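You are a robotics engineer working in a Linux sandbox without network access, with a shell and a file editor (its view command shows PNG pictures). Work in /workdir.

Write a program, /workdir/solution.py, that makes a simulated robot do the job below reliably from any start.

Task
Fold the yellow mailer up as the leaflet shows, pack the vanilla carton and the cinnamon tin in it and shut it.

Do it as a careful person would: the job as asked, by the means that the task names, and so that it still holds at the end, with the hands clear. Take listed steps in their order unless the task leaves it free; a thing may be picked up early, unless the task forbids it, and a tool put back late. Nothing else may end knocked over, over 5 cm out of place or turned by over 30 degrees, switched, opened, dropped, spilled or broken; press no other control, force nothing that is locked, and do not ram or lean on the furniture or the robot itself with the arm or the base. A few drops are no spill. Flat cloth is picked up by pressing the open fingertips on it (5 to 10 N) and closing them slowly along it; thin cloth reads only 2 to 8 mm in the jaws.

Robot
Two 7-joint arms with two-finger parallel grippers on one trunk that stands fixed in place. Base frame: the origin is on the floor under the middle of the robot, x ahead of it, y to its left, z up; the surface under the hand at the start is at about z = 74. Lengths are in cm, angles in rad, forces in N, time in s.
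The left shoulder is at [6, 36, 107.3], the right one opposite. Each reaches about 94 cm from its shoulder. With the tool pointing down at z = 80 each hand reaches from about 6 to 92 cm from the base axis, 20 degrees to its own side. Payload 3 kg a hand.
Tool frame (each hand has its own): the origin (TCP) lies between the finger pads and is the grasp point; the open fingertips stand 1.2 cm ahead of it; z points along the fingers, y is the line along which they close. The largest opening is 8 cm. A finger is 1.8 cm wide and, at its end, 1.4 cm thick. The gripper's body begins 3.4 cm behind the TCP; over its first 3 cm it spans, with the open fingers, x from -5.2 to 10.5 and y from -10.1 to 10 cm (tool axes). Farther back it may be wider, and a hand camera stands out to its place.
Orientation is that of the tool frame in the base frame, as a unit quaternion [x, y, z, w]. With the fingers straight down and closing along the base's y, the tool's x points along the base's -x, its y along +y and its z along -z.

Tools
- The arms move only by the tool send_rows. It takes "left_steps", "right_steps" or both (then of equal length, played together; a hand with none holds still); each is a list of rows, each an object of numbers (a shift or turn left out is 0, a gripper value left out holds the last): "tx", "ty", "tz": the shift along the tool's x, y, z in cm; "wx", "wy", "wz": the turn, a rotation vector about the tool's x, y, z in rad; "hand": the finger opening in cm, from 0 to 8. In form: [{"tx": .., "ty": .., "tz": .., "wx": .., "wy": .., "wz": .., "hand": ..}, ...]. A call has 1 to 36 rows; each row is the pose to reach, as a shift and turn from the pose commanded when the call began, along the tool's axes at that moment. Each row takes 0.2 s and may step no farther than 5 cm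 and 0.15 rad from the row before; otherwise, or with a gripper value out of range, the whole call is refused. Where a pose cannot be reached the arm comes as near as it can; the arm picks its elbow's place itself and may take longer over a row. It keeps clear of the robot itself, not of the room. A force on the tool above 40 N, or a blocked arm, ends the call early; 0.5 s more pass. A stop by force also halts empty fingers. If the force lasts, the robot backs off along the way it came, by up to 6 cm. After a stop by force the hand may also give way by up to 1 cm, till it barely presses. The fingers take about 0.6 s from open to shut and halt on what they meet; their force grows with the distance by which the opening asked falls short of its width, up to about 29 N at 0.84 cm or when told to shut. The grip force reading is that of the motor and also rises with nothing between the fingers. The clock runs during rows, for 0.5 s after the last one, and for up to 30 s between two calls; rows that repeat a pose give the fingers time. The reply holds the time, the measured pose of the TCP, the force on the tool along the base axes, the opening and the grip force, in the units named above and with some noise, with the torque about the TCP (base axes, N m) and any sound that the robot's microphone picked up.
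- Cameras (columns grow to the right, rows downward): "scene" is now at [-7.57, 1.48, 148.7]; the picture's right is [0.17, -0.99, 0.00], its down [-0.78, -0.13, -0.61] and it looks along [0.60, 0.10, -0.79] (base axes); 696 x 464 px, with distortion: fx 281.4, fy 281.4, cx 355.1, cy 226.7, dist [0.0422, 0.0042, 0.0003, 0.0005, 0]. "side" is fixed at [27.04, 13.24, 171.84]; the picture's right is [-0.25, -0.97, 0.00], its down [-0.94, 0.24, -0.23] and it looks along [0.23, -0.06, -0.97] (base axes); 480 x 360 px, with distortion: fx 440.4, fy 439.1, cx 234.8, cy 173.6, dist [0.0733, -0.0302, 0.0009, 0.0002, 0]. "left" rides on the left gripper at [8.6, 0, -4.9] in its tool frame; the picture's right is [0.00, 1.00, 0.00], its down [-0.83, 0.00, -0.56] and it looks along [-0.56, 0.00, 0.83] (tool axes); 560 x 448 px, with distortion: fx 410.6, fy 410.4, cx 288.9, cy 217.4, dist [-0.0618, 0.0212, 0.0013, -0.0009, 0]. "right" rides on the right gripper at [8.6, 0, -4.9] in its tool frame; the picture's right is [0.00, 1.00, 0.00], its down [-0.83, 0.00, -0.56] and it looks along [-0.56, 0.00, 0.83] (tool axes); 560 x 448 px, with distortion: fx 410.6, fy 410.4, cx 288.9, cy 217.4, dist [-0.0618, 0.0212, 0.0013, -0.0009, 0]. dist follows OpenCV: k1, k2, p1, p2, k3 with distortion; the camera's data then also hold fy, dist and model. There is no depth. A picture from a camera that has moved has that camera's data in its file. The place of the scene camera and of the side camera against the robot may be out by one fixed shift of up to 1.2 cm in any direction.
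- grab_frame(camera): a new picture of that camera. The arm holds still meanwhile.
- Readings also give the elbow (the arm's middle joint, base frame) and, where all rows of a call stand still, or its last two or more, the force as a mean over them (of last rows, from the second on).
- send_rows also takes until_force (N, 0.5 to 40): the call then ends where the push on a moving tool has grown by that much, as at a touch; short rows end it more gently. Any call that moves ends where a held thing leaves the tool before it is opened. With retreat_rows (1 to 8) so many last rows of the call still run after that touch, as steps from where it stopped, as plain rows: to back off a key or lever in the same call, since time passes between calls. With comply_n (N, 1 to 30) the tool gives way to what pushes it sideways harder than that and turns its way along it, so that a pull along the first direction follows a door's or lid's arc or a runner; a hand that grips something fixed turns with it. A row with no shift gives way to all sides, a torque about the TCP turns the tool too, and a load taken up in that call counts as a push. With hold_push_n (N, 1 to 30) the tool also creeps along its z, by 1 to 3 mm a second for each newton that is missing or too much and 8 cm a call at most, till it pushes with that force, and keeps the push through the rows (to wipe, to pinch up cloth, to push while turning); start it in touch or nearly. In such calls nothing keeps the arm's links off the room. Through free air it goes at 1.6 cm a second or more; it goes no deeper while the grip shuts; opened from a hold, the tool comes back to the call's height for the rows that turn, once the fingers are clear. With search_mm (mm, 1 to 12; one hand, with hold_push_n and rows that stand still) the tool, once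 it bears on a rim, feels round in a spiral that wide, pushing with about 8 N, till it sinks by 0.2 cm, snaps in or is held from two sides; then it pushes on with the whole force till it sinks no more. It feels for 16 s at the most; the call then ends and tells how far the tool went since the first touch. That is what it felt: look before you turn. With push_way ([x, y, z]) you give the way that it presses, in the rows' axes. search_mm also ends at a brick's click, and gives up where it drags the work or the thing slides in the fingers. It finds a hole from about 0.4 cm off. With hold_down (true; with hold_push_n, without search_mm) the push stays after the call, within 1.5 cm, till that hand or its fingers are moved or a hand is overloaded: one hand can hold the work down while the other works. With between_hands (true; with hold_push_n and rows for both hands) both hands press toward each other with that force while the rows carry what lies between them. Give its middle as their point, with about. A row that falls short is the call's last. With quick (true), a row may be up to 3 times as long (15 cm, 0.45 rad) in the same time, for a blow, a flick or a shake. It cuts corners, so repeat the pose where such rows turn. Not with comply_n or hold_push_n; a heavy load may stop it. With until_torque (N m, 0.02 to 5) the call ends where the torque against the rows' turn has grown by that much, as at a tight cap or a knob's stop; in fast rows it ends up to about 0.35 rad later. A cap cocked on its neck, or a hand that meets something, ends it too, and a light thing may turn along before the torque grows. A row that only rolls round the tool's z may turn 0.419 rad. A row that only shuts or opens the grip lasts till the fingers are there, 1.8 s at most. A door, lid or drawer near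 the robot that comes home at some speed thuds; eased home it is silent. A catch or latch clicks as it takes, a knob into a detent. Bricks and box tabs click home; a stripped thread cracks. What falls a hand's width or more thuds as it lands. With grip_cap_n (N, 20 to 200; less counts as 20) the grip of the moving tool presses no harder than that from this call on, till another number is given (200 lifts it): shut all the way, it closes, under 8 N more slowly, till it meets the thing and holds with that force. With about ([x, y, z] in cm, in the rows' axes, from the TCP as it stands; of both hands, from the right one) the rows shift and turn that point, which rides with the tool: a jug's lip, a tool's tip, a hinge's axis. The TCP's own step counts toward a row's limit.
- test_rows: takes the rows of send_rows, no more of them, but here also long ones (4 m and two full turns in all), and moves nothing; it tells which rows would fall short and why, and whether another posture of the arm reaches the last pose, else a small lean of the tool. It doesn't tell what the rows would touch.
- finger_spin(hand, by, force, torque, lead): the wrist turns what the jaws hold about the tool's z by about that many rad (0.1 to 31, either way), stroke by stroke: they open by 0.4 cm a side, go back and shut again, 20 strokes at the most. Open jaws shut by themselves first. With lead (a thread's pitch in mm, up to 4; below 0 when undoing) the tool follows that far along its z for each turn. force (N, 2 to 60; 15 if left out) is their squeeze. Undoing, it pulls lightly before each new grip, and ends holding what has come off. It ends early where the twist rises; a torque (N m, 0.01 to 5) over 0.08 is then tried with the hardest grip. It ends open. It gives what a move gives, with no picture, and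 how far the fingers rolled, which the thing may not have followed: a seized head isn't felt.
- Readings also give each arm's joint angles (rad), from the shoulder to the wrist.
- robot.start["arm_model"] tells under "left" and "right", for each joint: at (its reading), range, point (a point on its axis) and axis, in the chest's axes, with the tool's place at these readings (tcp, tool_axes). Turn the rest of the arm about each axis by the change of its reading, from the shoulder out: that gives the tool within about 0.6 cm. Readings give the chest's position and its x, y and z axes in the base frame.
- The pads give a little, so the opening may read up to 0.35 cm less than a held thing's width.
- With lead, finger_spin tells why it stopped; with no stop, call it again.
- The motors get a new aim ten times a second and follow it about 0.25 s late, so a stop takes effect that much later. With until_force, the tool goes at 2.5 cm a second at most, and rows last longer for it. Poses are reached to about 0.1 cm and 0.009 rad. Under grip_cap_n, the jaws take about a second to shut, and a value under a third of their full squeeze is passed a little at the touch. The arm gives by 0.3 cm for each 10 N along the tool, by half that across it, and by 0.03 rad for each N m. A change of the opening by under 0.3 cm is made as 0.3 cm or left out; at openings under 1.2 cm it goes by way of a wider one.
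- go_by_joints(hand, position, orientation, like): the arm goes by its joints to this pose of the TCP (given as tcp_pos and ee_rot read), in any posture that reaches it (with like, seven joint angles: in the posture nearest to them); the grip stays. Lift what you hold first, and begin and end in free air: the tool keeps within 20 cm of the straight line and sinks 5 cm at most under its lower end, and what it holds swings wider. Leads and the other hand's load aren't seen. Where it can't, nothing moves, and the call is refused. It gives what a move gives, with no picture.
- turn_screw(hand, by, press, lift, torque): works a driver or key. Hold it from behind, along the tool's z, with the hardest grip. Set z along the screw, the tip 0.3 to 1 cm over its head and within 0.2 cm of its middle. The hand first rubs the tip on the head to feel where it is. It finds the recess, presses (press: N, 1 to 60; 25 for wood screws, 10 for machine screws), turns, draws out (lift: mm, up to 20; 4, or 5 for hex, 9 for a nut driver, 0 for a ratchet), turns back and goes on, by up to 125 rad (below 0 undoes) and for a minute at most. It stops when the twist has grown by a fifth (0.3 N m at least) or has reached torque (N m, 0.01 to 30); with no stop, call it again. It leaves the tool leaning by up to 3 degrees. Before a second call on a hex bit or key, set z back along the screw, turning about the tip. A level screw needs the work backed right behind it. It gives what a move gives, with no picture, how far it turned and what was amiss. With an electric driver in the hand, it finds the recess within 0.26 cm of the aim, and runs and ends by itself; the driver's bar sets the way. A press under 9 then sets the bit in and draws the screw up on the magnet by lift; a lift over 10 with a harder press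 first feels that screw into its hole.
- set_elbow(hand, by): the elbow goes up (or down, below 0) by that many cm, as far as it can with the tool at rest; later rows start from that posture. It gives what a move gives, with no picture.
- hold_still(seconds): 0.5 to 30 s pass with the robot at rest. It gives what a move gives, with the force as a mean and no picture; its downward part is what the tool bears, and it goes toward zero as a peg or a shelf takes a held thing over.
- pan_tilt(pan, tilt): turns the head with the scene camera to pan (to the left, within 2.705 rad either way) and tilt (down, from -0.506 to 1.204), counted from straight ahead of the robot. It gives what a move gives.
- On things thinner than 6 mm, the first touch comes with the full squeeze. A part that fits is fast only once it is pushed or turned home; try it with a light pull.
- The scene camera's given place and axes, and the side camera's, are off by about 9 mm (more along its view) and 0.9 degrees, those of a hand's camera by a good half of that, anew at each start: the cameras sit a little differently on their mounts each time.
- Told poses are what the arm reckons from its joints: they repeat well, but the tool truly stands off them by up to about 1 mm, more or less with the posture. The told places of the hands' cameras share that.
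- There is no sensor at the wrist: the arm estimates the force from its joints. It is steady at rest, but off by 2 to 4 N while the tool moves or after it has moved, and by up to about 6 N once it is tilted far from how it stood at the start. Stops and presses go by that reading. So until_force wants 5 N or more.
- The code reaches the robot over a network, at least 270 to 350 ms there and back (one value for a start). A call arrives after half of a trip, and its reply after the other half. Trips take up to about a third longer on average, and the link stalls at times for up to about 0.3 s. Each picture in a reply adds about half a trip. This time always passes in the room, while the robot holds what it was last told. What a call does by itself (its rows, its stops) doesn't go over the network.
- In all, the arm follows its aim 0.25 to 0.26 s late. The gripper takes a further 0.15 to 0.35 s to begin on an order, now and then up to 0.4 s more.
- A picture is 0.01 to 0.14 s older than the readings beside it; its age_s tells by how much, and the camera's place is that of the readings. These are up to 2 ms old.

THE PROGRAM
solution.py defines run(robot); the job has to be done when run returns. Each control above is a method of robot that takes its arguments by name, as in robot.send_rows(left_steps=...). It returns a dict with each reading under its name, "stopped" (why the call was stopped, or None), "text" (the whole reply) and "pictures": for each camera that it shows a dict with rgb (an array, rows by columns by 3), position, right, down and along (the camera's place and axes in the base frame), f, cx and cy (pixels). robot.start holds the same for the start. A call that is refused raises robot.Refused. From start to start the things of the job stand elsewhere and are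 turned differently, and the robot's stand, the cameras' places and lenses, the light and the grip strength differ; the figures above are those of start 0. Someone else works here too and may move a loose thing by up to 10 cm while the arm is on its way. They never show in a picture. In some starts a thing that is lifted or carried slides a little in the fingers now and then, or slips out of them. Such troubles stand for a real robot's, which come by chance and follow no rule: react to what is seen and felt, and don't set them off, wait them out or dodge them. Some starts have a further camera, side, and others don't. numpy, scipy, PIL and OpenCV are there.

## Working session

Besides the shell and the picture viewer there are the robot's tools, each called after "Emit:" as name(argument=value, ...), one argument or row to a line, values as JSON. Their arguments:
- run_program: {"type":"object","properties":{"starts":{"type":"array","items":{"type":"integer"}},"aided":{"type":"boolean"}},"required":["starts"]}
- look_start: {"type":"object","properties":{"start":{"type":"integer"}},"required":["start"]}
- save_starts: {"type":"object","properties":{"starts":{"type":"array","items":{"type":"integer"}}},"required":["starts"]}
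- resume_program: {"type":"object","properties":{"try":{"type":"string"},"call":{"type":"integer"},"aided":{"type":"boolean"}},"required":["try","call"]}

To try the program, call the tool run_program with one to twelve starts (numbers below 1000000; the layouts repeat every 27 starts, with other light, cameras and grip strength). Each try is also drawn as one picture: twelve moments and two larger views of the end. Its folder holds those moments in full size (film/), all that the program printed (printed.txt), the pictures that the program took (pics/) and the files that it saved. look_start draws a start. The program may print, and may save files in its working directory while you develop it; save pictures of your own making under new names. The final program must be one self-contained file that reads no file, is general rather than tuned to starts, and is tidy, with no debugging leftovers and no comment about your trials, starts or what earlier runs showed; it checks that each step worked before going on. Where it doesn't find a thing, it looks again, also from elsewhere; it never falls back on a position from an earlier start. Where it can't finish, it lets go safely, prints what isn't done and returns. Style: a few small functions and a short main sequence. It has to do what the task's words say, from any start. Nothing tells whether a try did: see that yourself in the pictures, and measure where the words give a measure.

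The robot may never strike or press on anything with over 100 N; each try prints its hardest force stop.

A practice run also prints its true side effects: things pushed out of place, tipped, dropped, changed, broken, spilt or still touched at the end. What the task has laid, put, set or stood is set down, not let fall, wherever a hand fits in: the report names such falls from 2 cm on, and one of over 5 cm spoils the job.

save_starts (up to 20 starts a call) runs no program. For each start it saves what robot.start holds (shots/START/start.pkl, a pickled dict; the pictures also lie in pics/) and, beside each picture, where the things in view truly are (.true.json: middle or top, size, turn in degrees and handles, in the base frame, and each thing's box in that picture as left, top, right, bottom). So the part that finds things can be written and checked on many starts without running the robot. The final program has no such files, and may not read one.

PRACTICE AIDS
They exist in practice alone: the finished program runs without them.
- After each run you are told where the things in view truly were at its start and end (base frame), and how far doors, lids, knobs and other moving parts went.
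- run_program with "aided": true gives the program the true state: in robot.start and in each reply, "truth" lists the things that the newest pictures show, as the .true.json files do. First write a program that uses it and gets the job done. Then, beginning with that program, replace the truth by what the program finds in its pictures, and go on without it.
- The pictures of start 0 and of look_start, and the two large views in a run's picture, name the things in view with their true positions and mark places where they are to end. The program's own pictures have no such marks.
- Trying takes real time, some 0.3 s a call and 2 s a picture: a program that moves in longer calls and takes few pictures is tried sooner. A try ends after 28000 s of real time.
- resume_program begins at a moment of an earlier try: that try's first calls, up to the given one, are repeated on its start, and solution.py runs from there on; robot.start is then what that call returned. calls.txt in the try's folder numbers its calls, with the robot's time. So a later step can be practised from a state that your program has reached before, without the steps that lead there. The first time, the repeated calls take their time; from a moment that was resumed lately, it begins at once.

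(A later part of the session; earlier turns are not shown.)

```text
truly, at the start (base frame, cm): yellow mailer middle [57.2, -0.7, 74.1], turned -170.0 degrees; vanilla carton middle [61.2, 23.0, 74.8], turned -158.0 degrees; yellow mailer inside top [57.2, -1.1, 74.3], turned -170.0 degrees; cinnamon tin middle [56.0, -35.6, 74.8], turned -91.0 degrees; yellow mailer front wall middle [55.7, 7.5, 74.1], turned to 0.0 degrees (shut 90.0, open 0.0); yellow mailer tuck flap middle [61.4, -24.7, 74.1], turned to -0.0 degrees (shut 90.0, open 0.0); yellow mailer lid middle [60.1, -17.0, 74.1], turned to -0.0 degrees (shut 90.0, open 0.0); yellow mailer right front ear middle [45.0, 5.4, 74.1], turned to -0.0 degrees (shut 90.0, open 0.0); yellow mailer right lid wing middle [50.4, -18.8, 74.1], turned to 0.0 degrees (shut 90.0, open 0.0); yellow mailer left front ear middle [66.4, 9.3, 74.1], turned to -0.0 degrees (shut 90.0, open 0.0); hinge pin middle [60.7, 41.5, 74.8], turned -90.0 degrees; yellow mailer back wall middle [58.6, -9.0, 74.1], turned to -0.0 degrees (shut 90.0, open 0.0); yellow mailer left lid wing middle [69.8, -15.3, 74.1], turned to 0.0 degrees (shut 90.0, open 0.0); yellow mailer right back ear middle [47.9, -10.7, 74.1], turned to 0.0 degrees (shut 90.0, open 0.0); heat dial middle [70.5, 38.5, 74.8], turned -90.0 degrees; yellow mailer right outer wall middle [45.5, -2.8, 74.1], turned to -0.0 degrees (shut 90.0, open 0.0)
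truly, at the end (base frame, cm): yellow mailer middle [49.9, -1.9, 74.1], turned -90.0 degrees; vanilla carton middle [50.7, 1.1, 75.1], turned -179.0 degrees; yellow mailer inside top [50.3, -1.9, 74.3], turned -90.0 degrees; hinge pin middle [60.7, 41.5, 74.8], turned -90.0 degrees; shredding drum middle [57.5, -54.5, 79.5], turned -90.0 degrees; grater housing middle [67.5, -54.0, 79.0], turned -90.0 degrees; heat dial middle [70.5, 38.5, 74.8], turned -90.0 degrees; drip tray middle [61.7, 51.0, 75.0], turned -90.0 degrees; yellow dish middle [47.0, -54.0, 76.1], turned -90.0 degrees; overflow ring middle [77.0, 48.5, 74.5], turned -90.0 degrees; grater column middle [48.5, -66.0, 77.7], turned -90.0 degrees; yellow mailer right wall top middle [49.9, -10.4, 80.0], turned to 93.8 degrees (shut 90.0, open 0.0); yellow mailer right back ear middle [52.9, -10.4, 76.9], turned to 89.5 degrees (shut 90.0, open 0.0); yellow mailer right outer wall middle [49.9, -10.8, 77.1], turned to 89.5 degrees (shut 90.0, open 0.0); yellow mailer right inner wall middle [49.9, -10.1, 77.1], turned to 85.5 degrees (shut 90.0, open 0.0); yellow mailer right lid wing middle [50.0, -9.2, 77.7], turned to 101.4 degrees (shut 90.0, open 0.0)
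truly, parts that move: yellow mailer front wall turns from 90 (shut) to 0 (open) degrees: 0 at the start, -11.7 to 91.2 on the way, 89.3 at the end; yellow mailer tuck flap turns from 90 (shut) to 0 (open) degrees: -0 at the start, -0 to 112.6 on the way, 88.1 at the end; yellow mailer lid turns from 90 (shut) to 0 (open) degrees: -0 at the start, -0.9 to 91.5 on the way, 91.5 at the end; yellow mailer right front ear turns from 90 (shut) to 0 (open) degrees: -0 at the start, -0 to 162.6 on the way, 89.5 at the end; yellow mailer right lid wing turns from 90 (shut) to 0 (open) degrees: 0 at the start, 0 to 172 on the way, 101.4 at the end; yellow mailer left front ear turns from 90 (shut) to 0 (open) degrees: -0 at the start, -1.5 to 165.1 on the way, 89.5 at the end; yellow mailer back wall turns from 90 (shut) to 0 (open) degrees: -0 at the start, -0 to 137.8 on the way, 91.1 at the end; yellow mailer left lid wing turns from 90 (shut) to 0 (open) degrees: 0 at the start, 0 to 172 on the way, 94.9 at the end
Done: the mailer is folded, packed and shut.

start 40508: the program ran to its end; ended at 753 s after 304 calls; force stops 0; side effects: none; picture: runs/119_start40508/film.png
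truly, at the start (base frame, cm): yellow mailer middle [53.9, -17.3, 74.1], turned -69.0 degrees; vanilla carton middle [64.0, 15.4, 74.8], turned -6.0 degrees; yellow mailer inside top [54.2, -17.2, 74.3], turned -69.0 degrees; cinnamon tin middle [45.6, -46.7, 74.8], turned -76.0 degrees; yellow mailer left inner wall middle [47.2, -0.2, 74.1], turned to 0.0 degrees (shut 90.0, open 0.0); yellow mailer left wall top middle [48.4, -3.2, 74.1], turned to 0.0 degrees (shut 90.0, open 0.0); yellow mailer left outer wall middle [49.6, -6.3, 74.1], turned to -0.0 degrees (shut 90.0, open 0.0); yellow mailer right front ear middle [50.1, -30.4, 74.1], turned to -0.0 degrees (shut 90.0, open 0.0); yellow mailer right inner wall middle [60.5, -34.4, 74.1], turned to 0.0 degrees (shut 90.0, open 0.0); yellow mailer left back ear middle [57.6, -4.2, 74.1], turned to 0.0 degrees (shut 90.0, open 0.0); yellow mailer right wall top middle [59.3, -31.4, 74.1], turned to 0.0 degrees (shut 90.0, open 0.0); shredding drum middle [57.5, -59.5, 79.5], turned -90.0 degrees; yellow mailer right outer wall middle [58.1, -28.3, 74.1], turned to -0.0 degrees (shut 90.0, open 0.0); yellow mailer left front ear middle [42.3, -10.1, 74.1], turned to -0.0 degrees (shut 90.0, open 0.0); yellow dish middle [47.0, -59.0, 76.1], turned -90.0 degrees; yellow mailer left lid wing middle [65.8, -2.1, 74.1], turned to 0.0 degrees (shut 90.0, open 0.0)
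truly, at the end (base frame, cm): yellow mailer middle [49.9, -1.9, 74.1], turned -90.0 degrees; vanilla carton middle [50.5, 1.0, 75.1], turned 0.0 degrees; yellow mailer inside top [50.3, -1.9, 74.3], turned -90.0 degrees; cinnamon tin middle [50.0, -5.3, 75.1], turned -179.0 degrees; hinge pin middle [60.7, 36.5, 74.8], turned -90.0 degrees; drip tray middle [61.7, 46.0, 75.0], turned -90.0 degrees; heat dial middle [70.5, 33.5, 74.8], turned -90.0 degrees; shredding drum middle [57.5, -59.5, 79.5], turned -90.0 degrees; grater housing middle [67.5, -59.0, 79.0], turned -90.0 degrees; overflow ring middle [77.0, 43.5, 74.5], turned -90.0 degrees; yellow dish middle [47.0, -59.0, 76.1], turned -90.0 degrees; yellow mailer right wall top middle [49.9, -10.5, 80.0], turned to 93.7 degrees (shut 90.0, open 0.0); yellow mailer right back ear middle [52.9, -10.4, 76.9], turned to 89.5 degrees (shut 90.0, open 0.0); yellow mailer right outer wall middle [49.9, -10.8, 77.1], turned to 89.5 degrees (shut 90.0, open 0.0); yellow mailer right inner wall middle [49.9, -10.1, 77.1], turned to 85.6 degrees (shut 90.0, open 0.0); yellow mailer right lid wing middle [50.0, -9.5, 77.7], turned to 94.9 degrees (shut 90.0, open 0.0)
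truly, parts that move: yellow mailer left inner wall turns from 90 (shut) to 0 (open) degrees: 0 at the start, 0 to 110.1 on the way, 89.2 at the end; yellow mailer left wall top turns from 90 (shut) to 0 (open) degrees: 0 at the start, 0 to 99.3 on the way, 90.1 at the end; yellow mailer left outer wall turns from 90 (shut) to 0 (open) degrees: -0 at the start, -2.6 to 90.5 on the way, 89.5 at the end; yellow mailer right front ear turns from 90 (shut) to 0 (open) degrees: -0 at the start, -0 to 164 on the way, 89.5 at the end; yellow mailer right inner wall turns from 90 (shut) to 0 (open) degrees: 0 at the start, 0 to 110 on the way, 85.6 at the end; yellow mailer left back ear turns from 90 (shut) to 0 (open) degrees: 0 at the start, -0.5 to 158 on the way, 89.5 at the end; yellow mailer right wall top turns from 90 (shut) to 0 (open) degrees: 0 at the start, 0 to 94.9 on the way, 93.7 at the end; yellow mailer right outer wall turns from 90 (shut) to 0 (open) degrees: -0 at the start, -2.4 to 90.4 on the way, 89.5 at the end
Done: the mailer is folded, packed and shut.

start 40511: the program ran to its end; ended at 764 s after 316 calls; force stops 0; side effects: none; picture: runs/119_start40511/film.png
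truly, at the start (base frame, cm): yellow mailer middle [59.2, -2.3, 74.1], turned 111.0 degrees; vanilla carton middle [58.9, 25.7, 74.8], turned 122.0 degrees; yellow mailer inside top [58.8, -2.4, 74.3], turned 111.0 degrees; cinnamon tin middle [66.8, -27.8, 74.8], turned 32.0 degrees; yellow mailer left lid wing middle [47.2, -17.4, 74.1], turned to 0.0 degrees (shut 90.0, open 0.0); yellow mailer left back ear middle [55.4, -15.4, 74.1], turned to 0.0 degrees (shut 90.0, open 0.0); yellow mailer left wall top middle [64.5, -16.4, 74.1], turned to 0.0 degrees (shut 90.0, open 0.0); yellow mailer left outer wall middle [63.4, -13.3, 74.1], turned to -0.0 degrees (shut 90.0, open 0.0); yellow mailer lid middle [43.7, -8.1, 74.1], turned to -0.0 degrees (shut 90.0, open 0.0); yellow mailer left inner wall middle [65.7, -19.4, 74.1], turned to 0.0 degrees (shut 90.0, open 0.0); yellow mailer back wall middle [51.4, -5.2, 74.1], turned to -0.0 degrees (shut 90.0, open 0.0); yellow mailer tuck flap middle [36.4, -10.9, 74.1], turned to -0.0 degrees (shut 90.0, open 0.0); yellow mailer right inner wall middle [52.8, 14.8, 74.1], turned to 0.0 degrees (shut 90.0, open 0.0); yellow mailer right front ear middle [63.1, 10.8, 74.1], turned to -0.0 degrees (shut 90.0, open 0.0); heat dial middle [65.5, 43.5, 74.8], turned -90.0 degrees; yellow mailer right wall top middle [53.9, 11.8, 74.1], turned to 0.0 degrees (shut 90.0, open 0.0)
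truly, at the end (base frame, cm): yellow mailer middle [49.3, -2.0, 74.1], turned -90.0 degrees; vanilla carton middle [50.0, 1.0, 75.1], turned -180.0 degrees; yellow mailer inside top [49.7, -2.0, 74.3], turned -90.0 degrees; cinnamon tin middle [49.6, -5.2, 75.1], turned 2.0 degrees; grater housing middle [62.5, -49.0, 79.0], turned -90.0 degrees; shredding drum middle [52.5, -49.5, 79.5], turned -90.0 degrees; heat dial middle [65.5, 43.5, 74.8], turned -90.0 degrees; hinge pin middle [55.7, 46.5, 74.8], turned -90.0 degrees; drip tray middle [56.7, 56.0, 75.0], turned -90.0 degrees; overflow ring middle [72.0, 53.5, 74.5], turned -90.0 degrees; yellow dish middle [42.0, -49.0, 76.1], turned -90.0 degrees; grater column middle [43.5, -61.0, 77.7], turned -90.0 degrees; yellow mailer right wall top middle [49.4, -10.5, 80.0], turned to 93.8 degrees (shut 90.0, open 0.0); grater base middle [58.5, -68.0, 76.0], turned -90.0 degrees; yellow mailer right back ear middle [52.3, -10.5, 76.9], turned to 89.5 degrees (shut 90.0, open 0.0); yellow mailer right outer wall middle [49.4, -10.8, 77.1], turned to 89.5 degrees (shut 90.0, open 0.0)
truly, parts that move: yellow mailer left lid wing turns from 90 (shut) to 0 (open) degrees: 0 at the start, 0 to 172 on the way, 95 at the end; yellow mailer left back ear turns from 90 (shut) to 0 (open) degrees: 0 at the start, -0.3 to 154.2 on the way, 89.5 at the end; yellow mailer left wall top turns from 90 (shut) to 0 (open) degrees: 0 at the start, 0 to 99.4 on the way, 92 at the end; yellow mailer left outer wall turns from 90 (shut) to 0 (open) degrees: -0 at the start, -3 to 90.5 on the way, 89.5 at the end; yellow mailer lid turns from 90 (shut) to 0 (open) degrees: -0 at the start, -1.4 to 91.5 on the way, 91.5 at the end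; yellow mailer left inner wall turns from 90 (shut) to 0 (open) degrees: 0 at the start, 0 to 108.3 on the way, 87.3 at the end; yellow mailer back wall turns from 90 (shut) to 0 (open) degrees: -0 at the start, -0 to 138.1 on the way, 91 at the end; yellow mailer tuck flap turns from 90 (shut) to 0 (open) degrees: -0 at the start, -0 to 113.9 on the way, 88.1 at the end
Done: the mailer is folded, packed and shut.

start 40513: the program ran to its end; ended at 908 s after 381 calls; force stops 0; side effects: none; picture: runs/119_start40513/film.png
truly, at the start (base frame, cm): yellow mailer middle [60.3, 8.0, 74.1], turned 134.0 degrees; vanilla carton middle [76.7, 20.5, 74.8], turned -155.0 degrees; yellow mailer inside top [60.0, 7.7, 74.3], turned 134.0 degrees; cinnamon tin middle [68.2, -32.4, 74.8], turned -90.0 degrees; yellow mailer right inner wall middle [47.5, 21.1, 74.1], turned to 0.0 degrees (shut 90.0, open 0.0); yellow mailer right wall top middle [49.8, 18.8, 74.1], turned to 0.0 degrees (shut 90.0, open 0.0); yellow mailer left lid wing middle [55.3, -10.6, 74.1], turned to 0.0 degrees (shut 90.0, open 0.0); yellow mailer right outer wall middle [52.1, 16.4, 74.1], turned to -0.0 degrees (shut 90.0, open 0.0); yellow mailer right front ear middle [58.6, 21.5, 74.1], turned to -0.0 degrees (shut 90.0, open 0.0); yellow mailer right back ear middle [46.9, 10.0, 74.1], turned to 0.0 degrees (shut 90.0, open 0.0); yellow mailer tuck flap middle [42.9, -9.0, 74.1], turned to -0.0 degrees (shut 90.0, open 0.0); yellow mailer lid middle [48.5, -3.6, 74.1], turned to -0.0 degrees (shut 90.0, open 0.0); yellow mailer left back ear middle [62.0, -5.5, 74.1], turned to 0.0 degrees (shut 90.0, open 0.0); yellow mailer right lid wing middle [41.6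, 3.5, 74.1], turned to 0.0 degrees (shut 90.0, open 0.0); yellow mailer front wall middle [66.3, 13.8, 74.1], turned to 0.0 degrees (shut 90.0, open 0.0); yellow mailer back wall middle [54.3, 2.2, 74.1], turned to -0.0 degrees (shut 90.0, open 0.0)
truly, at the end (base frame, cm): yellow mailer middle [54.5, -2.0, 74.1], turned -89.0 degrees; vanilla carton middle [55.5, 1.2, 75.1], turned -179.0 degrees; yellow mailer inside top [54.9, -2.0, 74.3], turned -89.0 degrees; cinnamon tin middle [55.0, -5.1, 75.1], turned -179.0 degrees; shredding drum middle [62.5, -49.5, 79.5], turned -90.0 degrees; hinge pin middle [65.7, 46.5, 74.8], turned -90.0 degrees; grater housing middle [72.5, -49.0, 79.0], turned -90.0 degrees; yellow dish middle [52.0, -49.0, 76.1], turned -90.0 degrees; heat dial middle [75.5, 43.5, 74.8], turned -90.0 degrees; drip tray middle [66.7, 56.0, 75.0], turned -90.0 degrees; grater column middle [53.5, -61.0, 77.7], turned -90.0 degrees; overflow ring middle [82.0, 53.5, 74.5], turned -90.0 degrees; yellow mailer right wall top middle [54.6, -10.5, 80.0], turned to 93.7 degrees (shut 90.0, open 0.0); yellow mailer right outer wall middle [54.6, -10.8, 77.1], turned to 89.6 degrees (shut 90.0, open 0.0); yellow mailer right back ear middle [57.6, -10.5, 76.9], turned to 89.5 degrees (shut 90.0, open 0.0); yellow mailer right inner wall middle [54.6, -10.1, 77.1], turned to 85.5 degrees (shut 90.0, open 0.0)
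truly, parts that move: yellow mailer right inner wall turns from 90 (shut) to 0 (open) degrees: 0 at the start, 0 to 109.6 on the way, 85.5 at the end; yellow mailer right wall top turns from 90 (shut) to 0 (open) degrees: 0 at the start, 0 to 98.9 on the way, 93.7 at the end; yellow mailer left lid wing turns from 90 (shut) to 0 (open) degrees: 0 at the start, 0 to 172 on the way, 101.4 at the end; yellow mailer right outer wall turns from 90 (shut) to 0 (open) degrees: -0 at the start, -2.2 to 90.4 on the way, 89.6 at the end; yellow mailer right front ear turns from 90 (shut) to 0 (open) degrees: -0 at the start, -0 to 164.3 on the way, 89.5 at the end; yellow mailer right back ear turns from 90 (shut) to 0 (open) degrees: 0 at the start, 0 to 155.4 on the way, 89.5 at the end; yellow mailer tuck flap turns from 90 (shut) to 0 (open) degrees: -0 at the start, -0 to 115.9 on the way, 88.2 at the end; yellow mailer lid turns from 90 (shut) to 0 (open) degrees: -0 at the start, -0.9 to 91.3 on the way, 91.3 at the end
Done: the mailer is folded, packed and shut.

start 40519: the program ran to its end; ended at 818 s after 329 calls; force stops 0; side effects: none; picture: runs/119_start40519/film.png
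truly, at the start (base frame, cm): yellow mailer middle [62.2, -15.1, 74.1], turned 50.0 degrees; vanilla carton middle [53.7, 27.9, 74.8], turned -57.0 degrees; yellow mailer inside top [61.9, -14.9, 74.3], turned 50.0 degrees; cinnamon tin middle [57.1, -39.6, 74.8], turned 59.0 degrees; yellow mailer left front ear middle [61.5, -28.7, 74.1], turned to -0.0 degrees (shut 90.0, open 0.0); yellow mailer left wall top middle [52.5, -26.7, 74.1], turned to 0.0 degrees (shut 90.0, open 0.0); shredding drum middle [57.5, -49.5, 79.5], turned -90.0 degrees; yellow mailer left outer wall middle [54.6, -24.2, 74.1], turned to -0.0 degrees (shut 90.0, open 0.0); yellow mailer left inner wall middle [50.4, -29.2, 74.1], turned to 0.0 degrees (shut 90.0, open 0.0); yellow mailer tuck flap middle [43.5, 0.5, 74.1], turned to -0.0 degrees (shut 90.0, open 0.0); grater housing middle [67.5, -49.0, 79.0], turned -90.0 degrees; yellow mailer left back ear middle [48.9, -18.2, 74.1], turned to 0.0 degrees (shut 90.0, open 0.0); yellow mailer front wall middle [68.6, -20.5, 74.1], turned to 0.0 degrees (shut 90.0, open 0.0); yellow mailer lid middle [49.5, -4.5, 74.1], turned to -0.0 degrees (shut 90.0, open 0.0); yellow mailer right lid wing middle [55.8, 3.1, 74.1], turned to 0.0 degrees (shut 90.0, open 0.0); yellow dish middle [47.0, -49.0, 76.1], turned -90.0 degrees
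truly, at the end (base frame, cm): yellow mailer middle [49.8, -1.8, 74.1], turned -90.0 degrees; vanilla carton middle [50.7, 1.0, 75.1], turned 0.0 degrees; yellow mailer inside top [50.2, -1.8, 74.3], turned -90.0 degrees; cinnamon tin middle [50.2, -5.3, 75.1], turned 1.0 degrees; shredding drum middle [57.5, -49.5, 79.5], turned -90.0 degrees; grater housing middle [67.5, -49.0, 79.0], turned -90.0 degrees; hinge pin middle [60.7, 46.5, 74.8], turned -90.0 degrees; heat dial middle [70.5, 43.5, 74.8], turned -90.0 degrees; yellow dish middle [47.0, -49.0, 76.1], turned -90.0 degrees; drip tray middle [61.7, 56.0, 75.0], turned -90.0 degrees; grater column middle [48.5, -61.0, 77.7], turned -90.0 degrees; overflow ring middle [77.0, 53.5, 74.5], turned -90.0 degrees; yellow mailer right wall top middle [49.8, -10.3, 80.0], turned to 93.7 degrees (shut 90.0, open 0.0); grater base middle [63.5, -68.0, 76.0], turned -90.0 degrees; yellow mailer right back ear middle [52.8, -10.3, 76.9], turned to 89.5 degrees (shut 90.0, open 0.0); yellow mailer right outer wall middle [49.8, -10.6, 77.1], turned to 89.5 degrees (shut 90.0, open 0.0)
truly, parts that move: yellow mailer left front ear turns from 90 (shut) to 0 (open) degrees: -0 at the start, -1.4 to 164.9 on the way, 89.5 at the end; yellow mailer left wall top turns from 90 (shut) to 0 (open) degrees: 0 at the start, 0 to 99.4 on the way, 91.3 at the end; yellow mailer left outer wall turns from 90 (shut) to 0 (open) degrees: -0 at the start, -3.4 to 90.5 on the way, 89.5 at the end; yellow mailer left inner wall turns from 90 (shut) to 0 (open) degrees: 0 at the start, 0 to 108.5 on the way, 88 at the end; yellow mailer tuck flap turns from 90 (shut) to 0 (open) degrees: -0 at the start, -0 to 115.4 on the way, 88.2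 at the end; yellow mailer left back ear turns from 90 (shut) to 0 (open) degrees: 0 at the start, -0.4 to 160.5 on the way, 89.5 at the end; yellow mailer front wall turns from 90 (shut) to 0 (open) degrees: 0 at the start, -12.3 to 91.3 on the way, 89.2 at the end; yellow mailer lid turns from 90 (shut) to 0 (open) degrees: -0 at the start, -1.4 to 91.4 on the way, 91.3 at the end
Done: the mailer is folded, packed and shut.

start 40523: the program ran to its end; ended at 809 s after 329 calls; force stops 0; side effects: none; picture: runs/119_start40523/film.png
truly, at the start (base frame, cm): yellow mailer middle [52.9, -14.2, 74.1], turned 46.0 degrees; vanilla carton middle [46.6, 26.7, 74.8], turned 13.0 degrees; yellow mailer inside top [52.6, -13.9, 74.3], turned 46.0 degrees; cinnamon tin middle [39.6, -36.6, 74.8], turned -138.0 degrees; shredding drum middle [52.5, -49.5, 79.5], turned -90.0 degrees; yellow mailer left front ear middle [51.2, -27.7, 74.1], turned to -0.0 degrees (shut 90.0, open 0.0); yellow mailer left wall top middle [42.3, -25.0, 74.1], turned to 0.0 degrees (shut 90.0, open 0.0); yellow mailer left inner wall middle [40.1, -27.3, 74.1], turned to 0.0 degrees (shut 90.0, open 0.0); yellow mailer left outer wall middle [44.6, -22.6, 74.1], turned to -0.0 degrees (shut 90.0, open 0.0); grater housing middle [62.5, -49.0, 79.0], turned -90.0 degrees; yellow dish middle [42.0, -49.0, 76.1], turned -90.0 degrees; yellow mailer front wall middle [58.8, -20.0, 74.1], turned to 0.0 degrees (shut 90.0, open 0.0); yellow mailer left back ear middle [39.4, -16.2, 74.1], turned to 0.0 degrees (shut 90.0, open 0.0); yellow mailer right inner wall middle [65.7, -1.1, 74.1], turned to 0.0 degrees (shut 90.0, open 0.0); yellow mailer right lid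 wing middle [47.9, 4.5, 74.1], turned to 0.0 degrees (shut 90.0, open 0.0); yellow mailer right back ear middle [54.6, -0.7, 74.1], turned to 0.0 degrees (shut 90.0, open 0.0)
truly, at the end (base frame, cm): yellow mailer middle [49.8, -1.8, 74.1], turned -89.0 degrees; vanilla carton middle [50.4, 1.3, 75.1], turned 1.0 degrees; yellow mailer inside top [50.2, -1.8, 74.3], turned -89.0 degrees; cinnamon tin middle [50.2, -5.1, 75.1], turned -179.0 degrees; grater housing middle [62.5, -49.0, 79.0], turned -90.0 degrees; shredding drum middle [52.5, -49.5, 79.5], turned -90.0 degrees; heat dial middle [65.5, 43.5, 74.8], turned -90.0 degrees; hinge pin middle [55.7, 46.5, 74.8], turned -90.0 degrees; drip tray middle [56.7, 56.0, 75.0], turned -90.0 degrees; overflow ring middle [72.0, 53.5, 74.5], turned -90.0 degrees; yellow dish middle [42.0, -49.0, 76.1], turned -90.0 degrees; grater column middle [43.5, -61.0, 77.7], turned -90.0 degrees; yellow mailer right wall top middle [49.9, -10.3, 80.0], turned to 93.4 degrees (shut 90.0, open 0.0); grater base middle [58.5, -68.0, 76.0], turned -90.0 degrees; yellow mailer right back ear middle [52.9, -10.3, 76.9], turned to 89.5 degrees (shut 90.0, open 0.0); yellow mailer right outer wall middle [49.9, -10.6, 77.1], turned to 89.5 degrees (shut 90.0, open 0.0)
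truly, parts that move: yellow mailer left front ear turns from 90 (shut) to 0 (open) degrees: -0 at the start, -1.5 to 164.5 on the way, 89.5 at the end; yellow mailer left wall top turns from 90 (shut) to 0 (open) degrees: 0 at the start, 0 to 99.2 on the way, 92.3 at the end; yellow mailer left inner wall turns from 90 (shut) to 0 (open) degrees: 0 at the start, 0 to 108.5 on the way, 87 at the end; yellow mailer left outer wall turns from 90 (shut) to 0 (open) degrees: -0 at the start, -2.7 to 90.4 on the way, 89.5 at the end; yellow mailer front wall turns from 90 (shut) to 0 (open) degrees: 0 at the start, -12.6 to 91 on the way, 89.3 at the end; yellow mailer left back ear turns from 90 (shut) to 0 (open) degrees: 0 at the start, -0.5 to 153.9 on the way, 89.5 at the end; yellow mailer right inner wall turns from 90 (shut) to 0 (open) degrees: 0 at the start, 0 to 109.7 on the way, 85.9 at the end; yellow mailer right lid wing turns from 90 (shut) to 0 (open) degrees: 0 at the start, -0.5 to 172 on the way, 101.5 at the end
Done: the mailer is folded, packed and shut.
```

```bash
cd /workdir; python3 dev/mont2.py 119; cmp solution.py dev/final_v7.py && echo same; cat dev/mont2.py; ls runs/119_start40503/pics | tail -12
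```

```text
same
import sys,glob,json,cv2,numpy as np
def crop(p,c=(50,0,77),w=62,h=55,s=1.7):
    j=json.load(open(p[:-4]+'.json')); im=cv2.imread(p)
    d=np.array(c)-j['position']; x,y,z=(d@np.array(j[k]) for k in('right','down','along')); u,v=int(j['cx']+j['f']*x/z),int(j['cy']+j['f']*y/z)
    return cv2.resize(im[v-h:v+h-15,u-w:u+w],None,fx=s,fy=s,interpolation=cv2.INTER_CUBIC)
tiles=[]
for d in sorted(glob.glob(f'/workdir/runs/{sys.argv[1]}_start*')):
    a=sorted(glob.glob(d+'/pics/*_scene.png')); t=np.hstack([crop(a[-4]),crop(a[-1])]); cv2.putText(t,d.split('start')[1],(4,20),0,.6,(255,255,255),2); tiles.append(t)
while len(tiles)%3: tiles.append(tiles[0]*0)
cv2.imwrite('/workdir/v/mont.png',np.vstack([np.hstack(tiles[k:k+3]) for k in range(0,len(tiles),3)]))
286_right.json
286_right.png
290_scene.json
290_scene.png
297_scene.json
297_scene.png
322_scene.json
322_scene.png
341_scene.json
341_scene.png
357_scene.json
357_scene.png
```

View /workdir/v/mont.png

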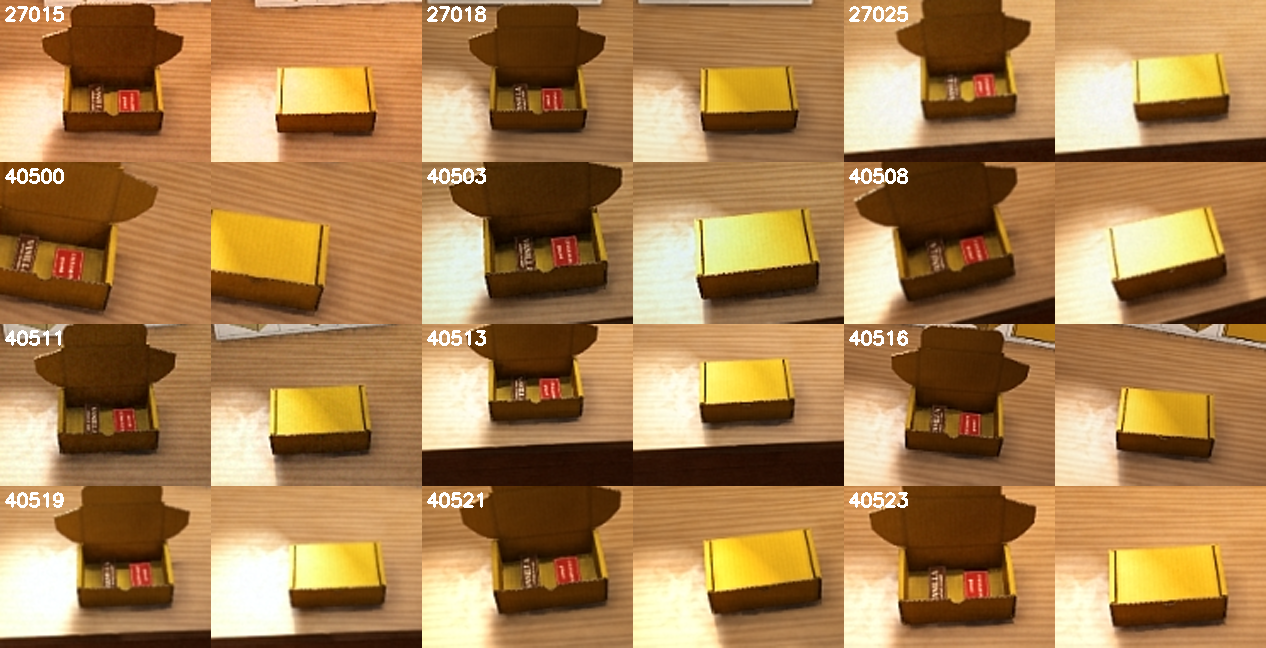

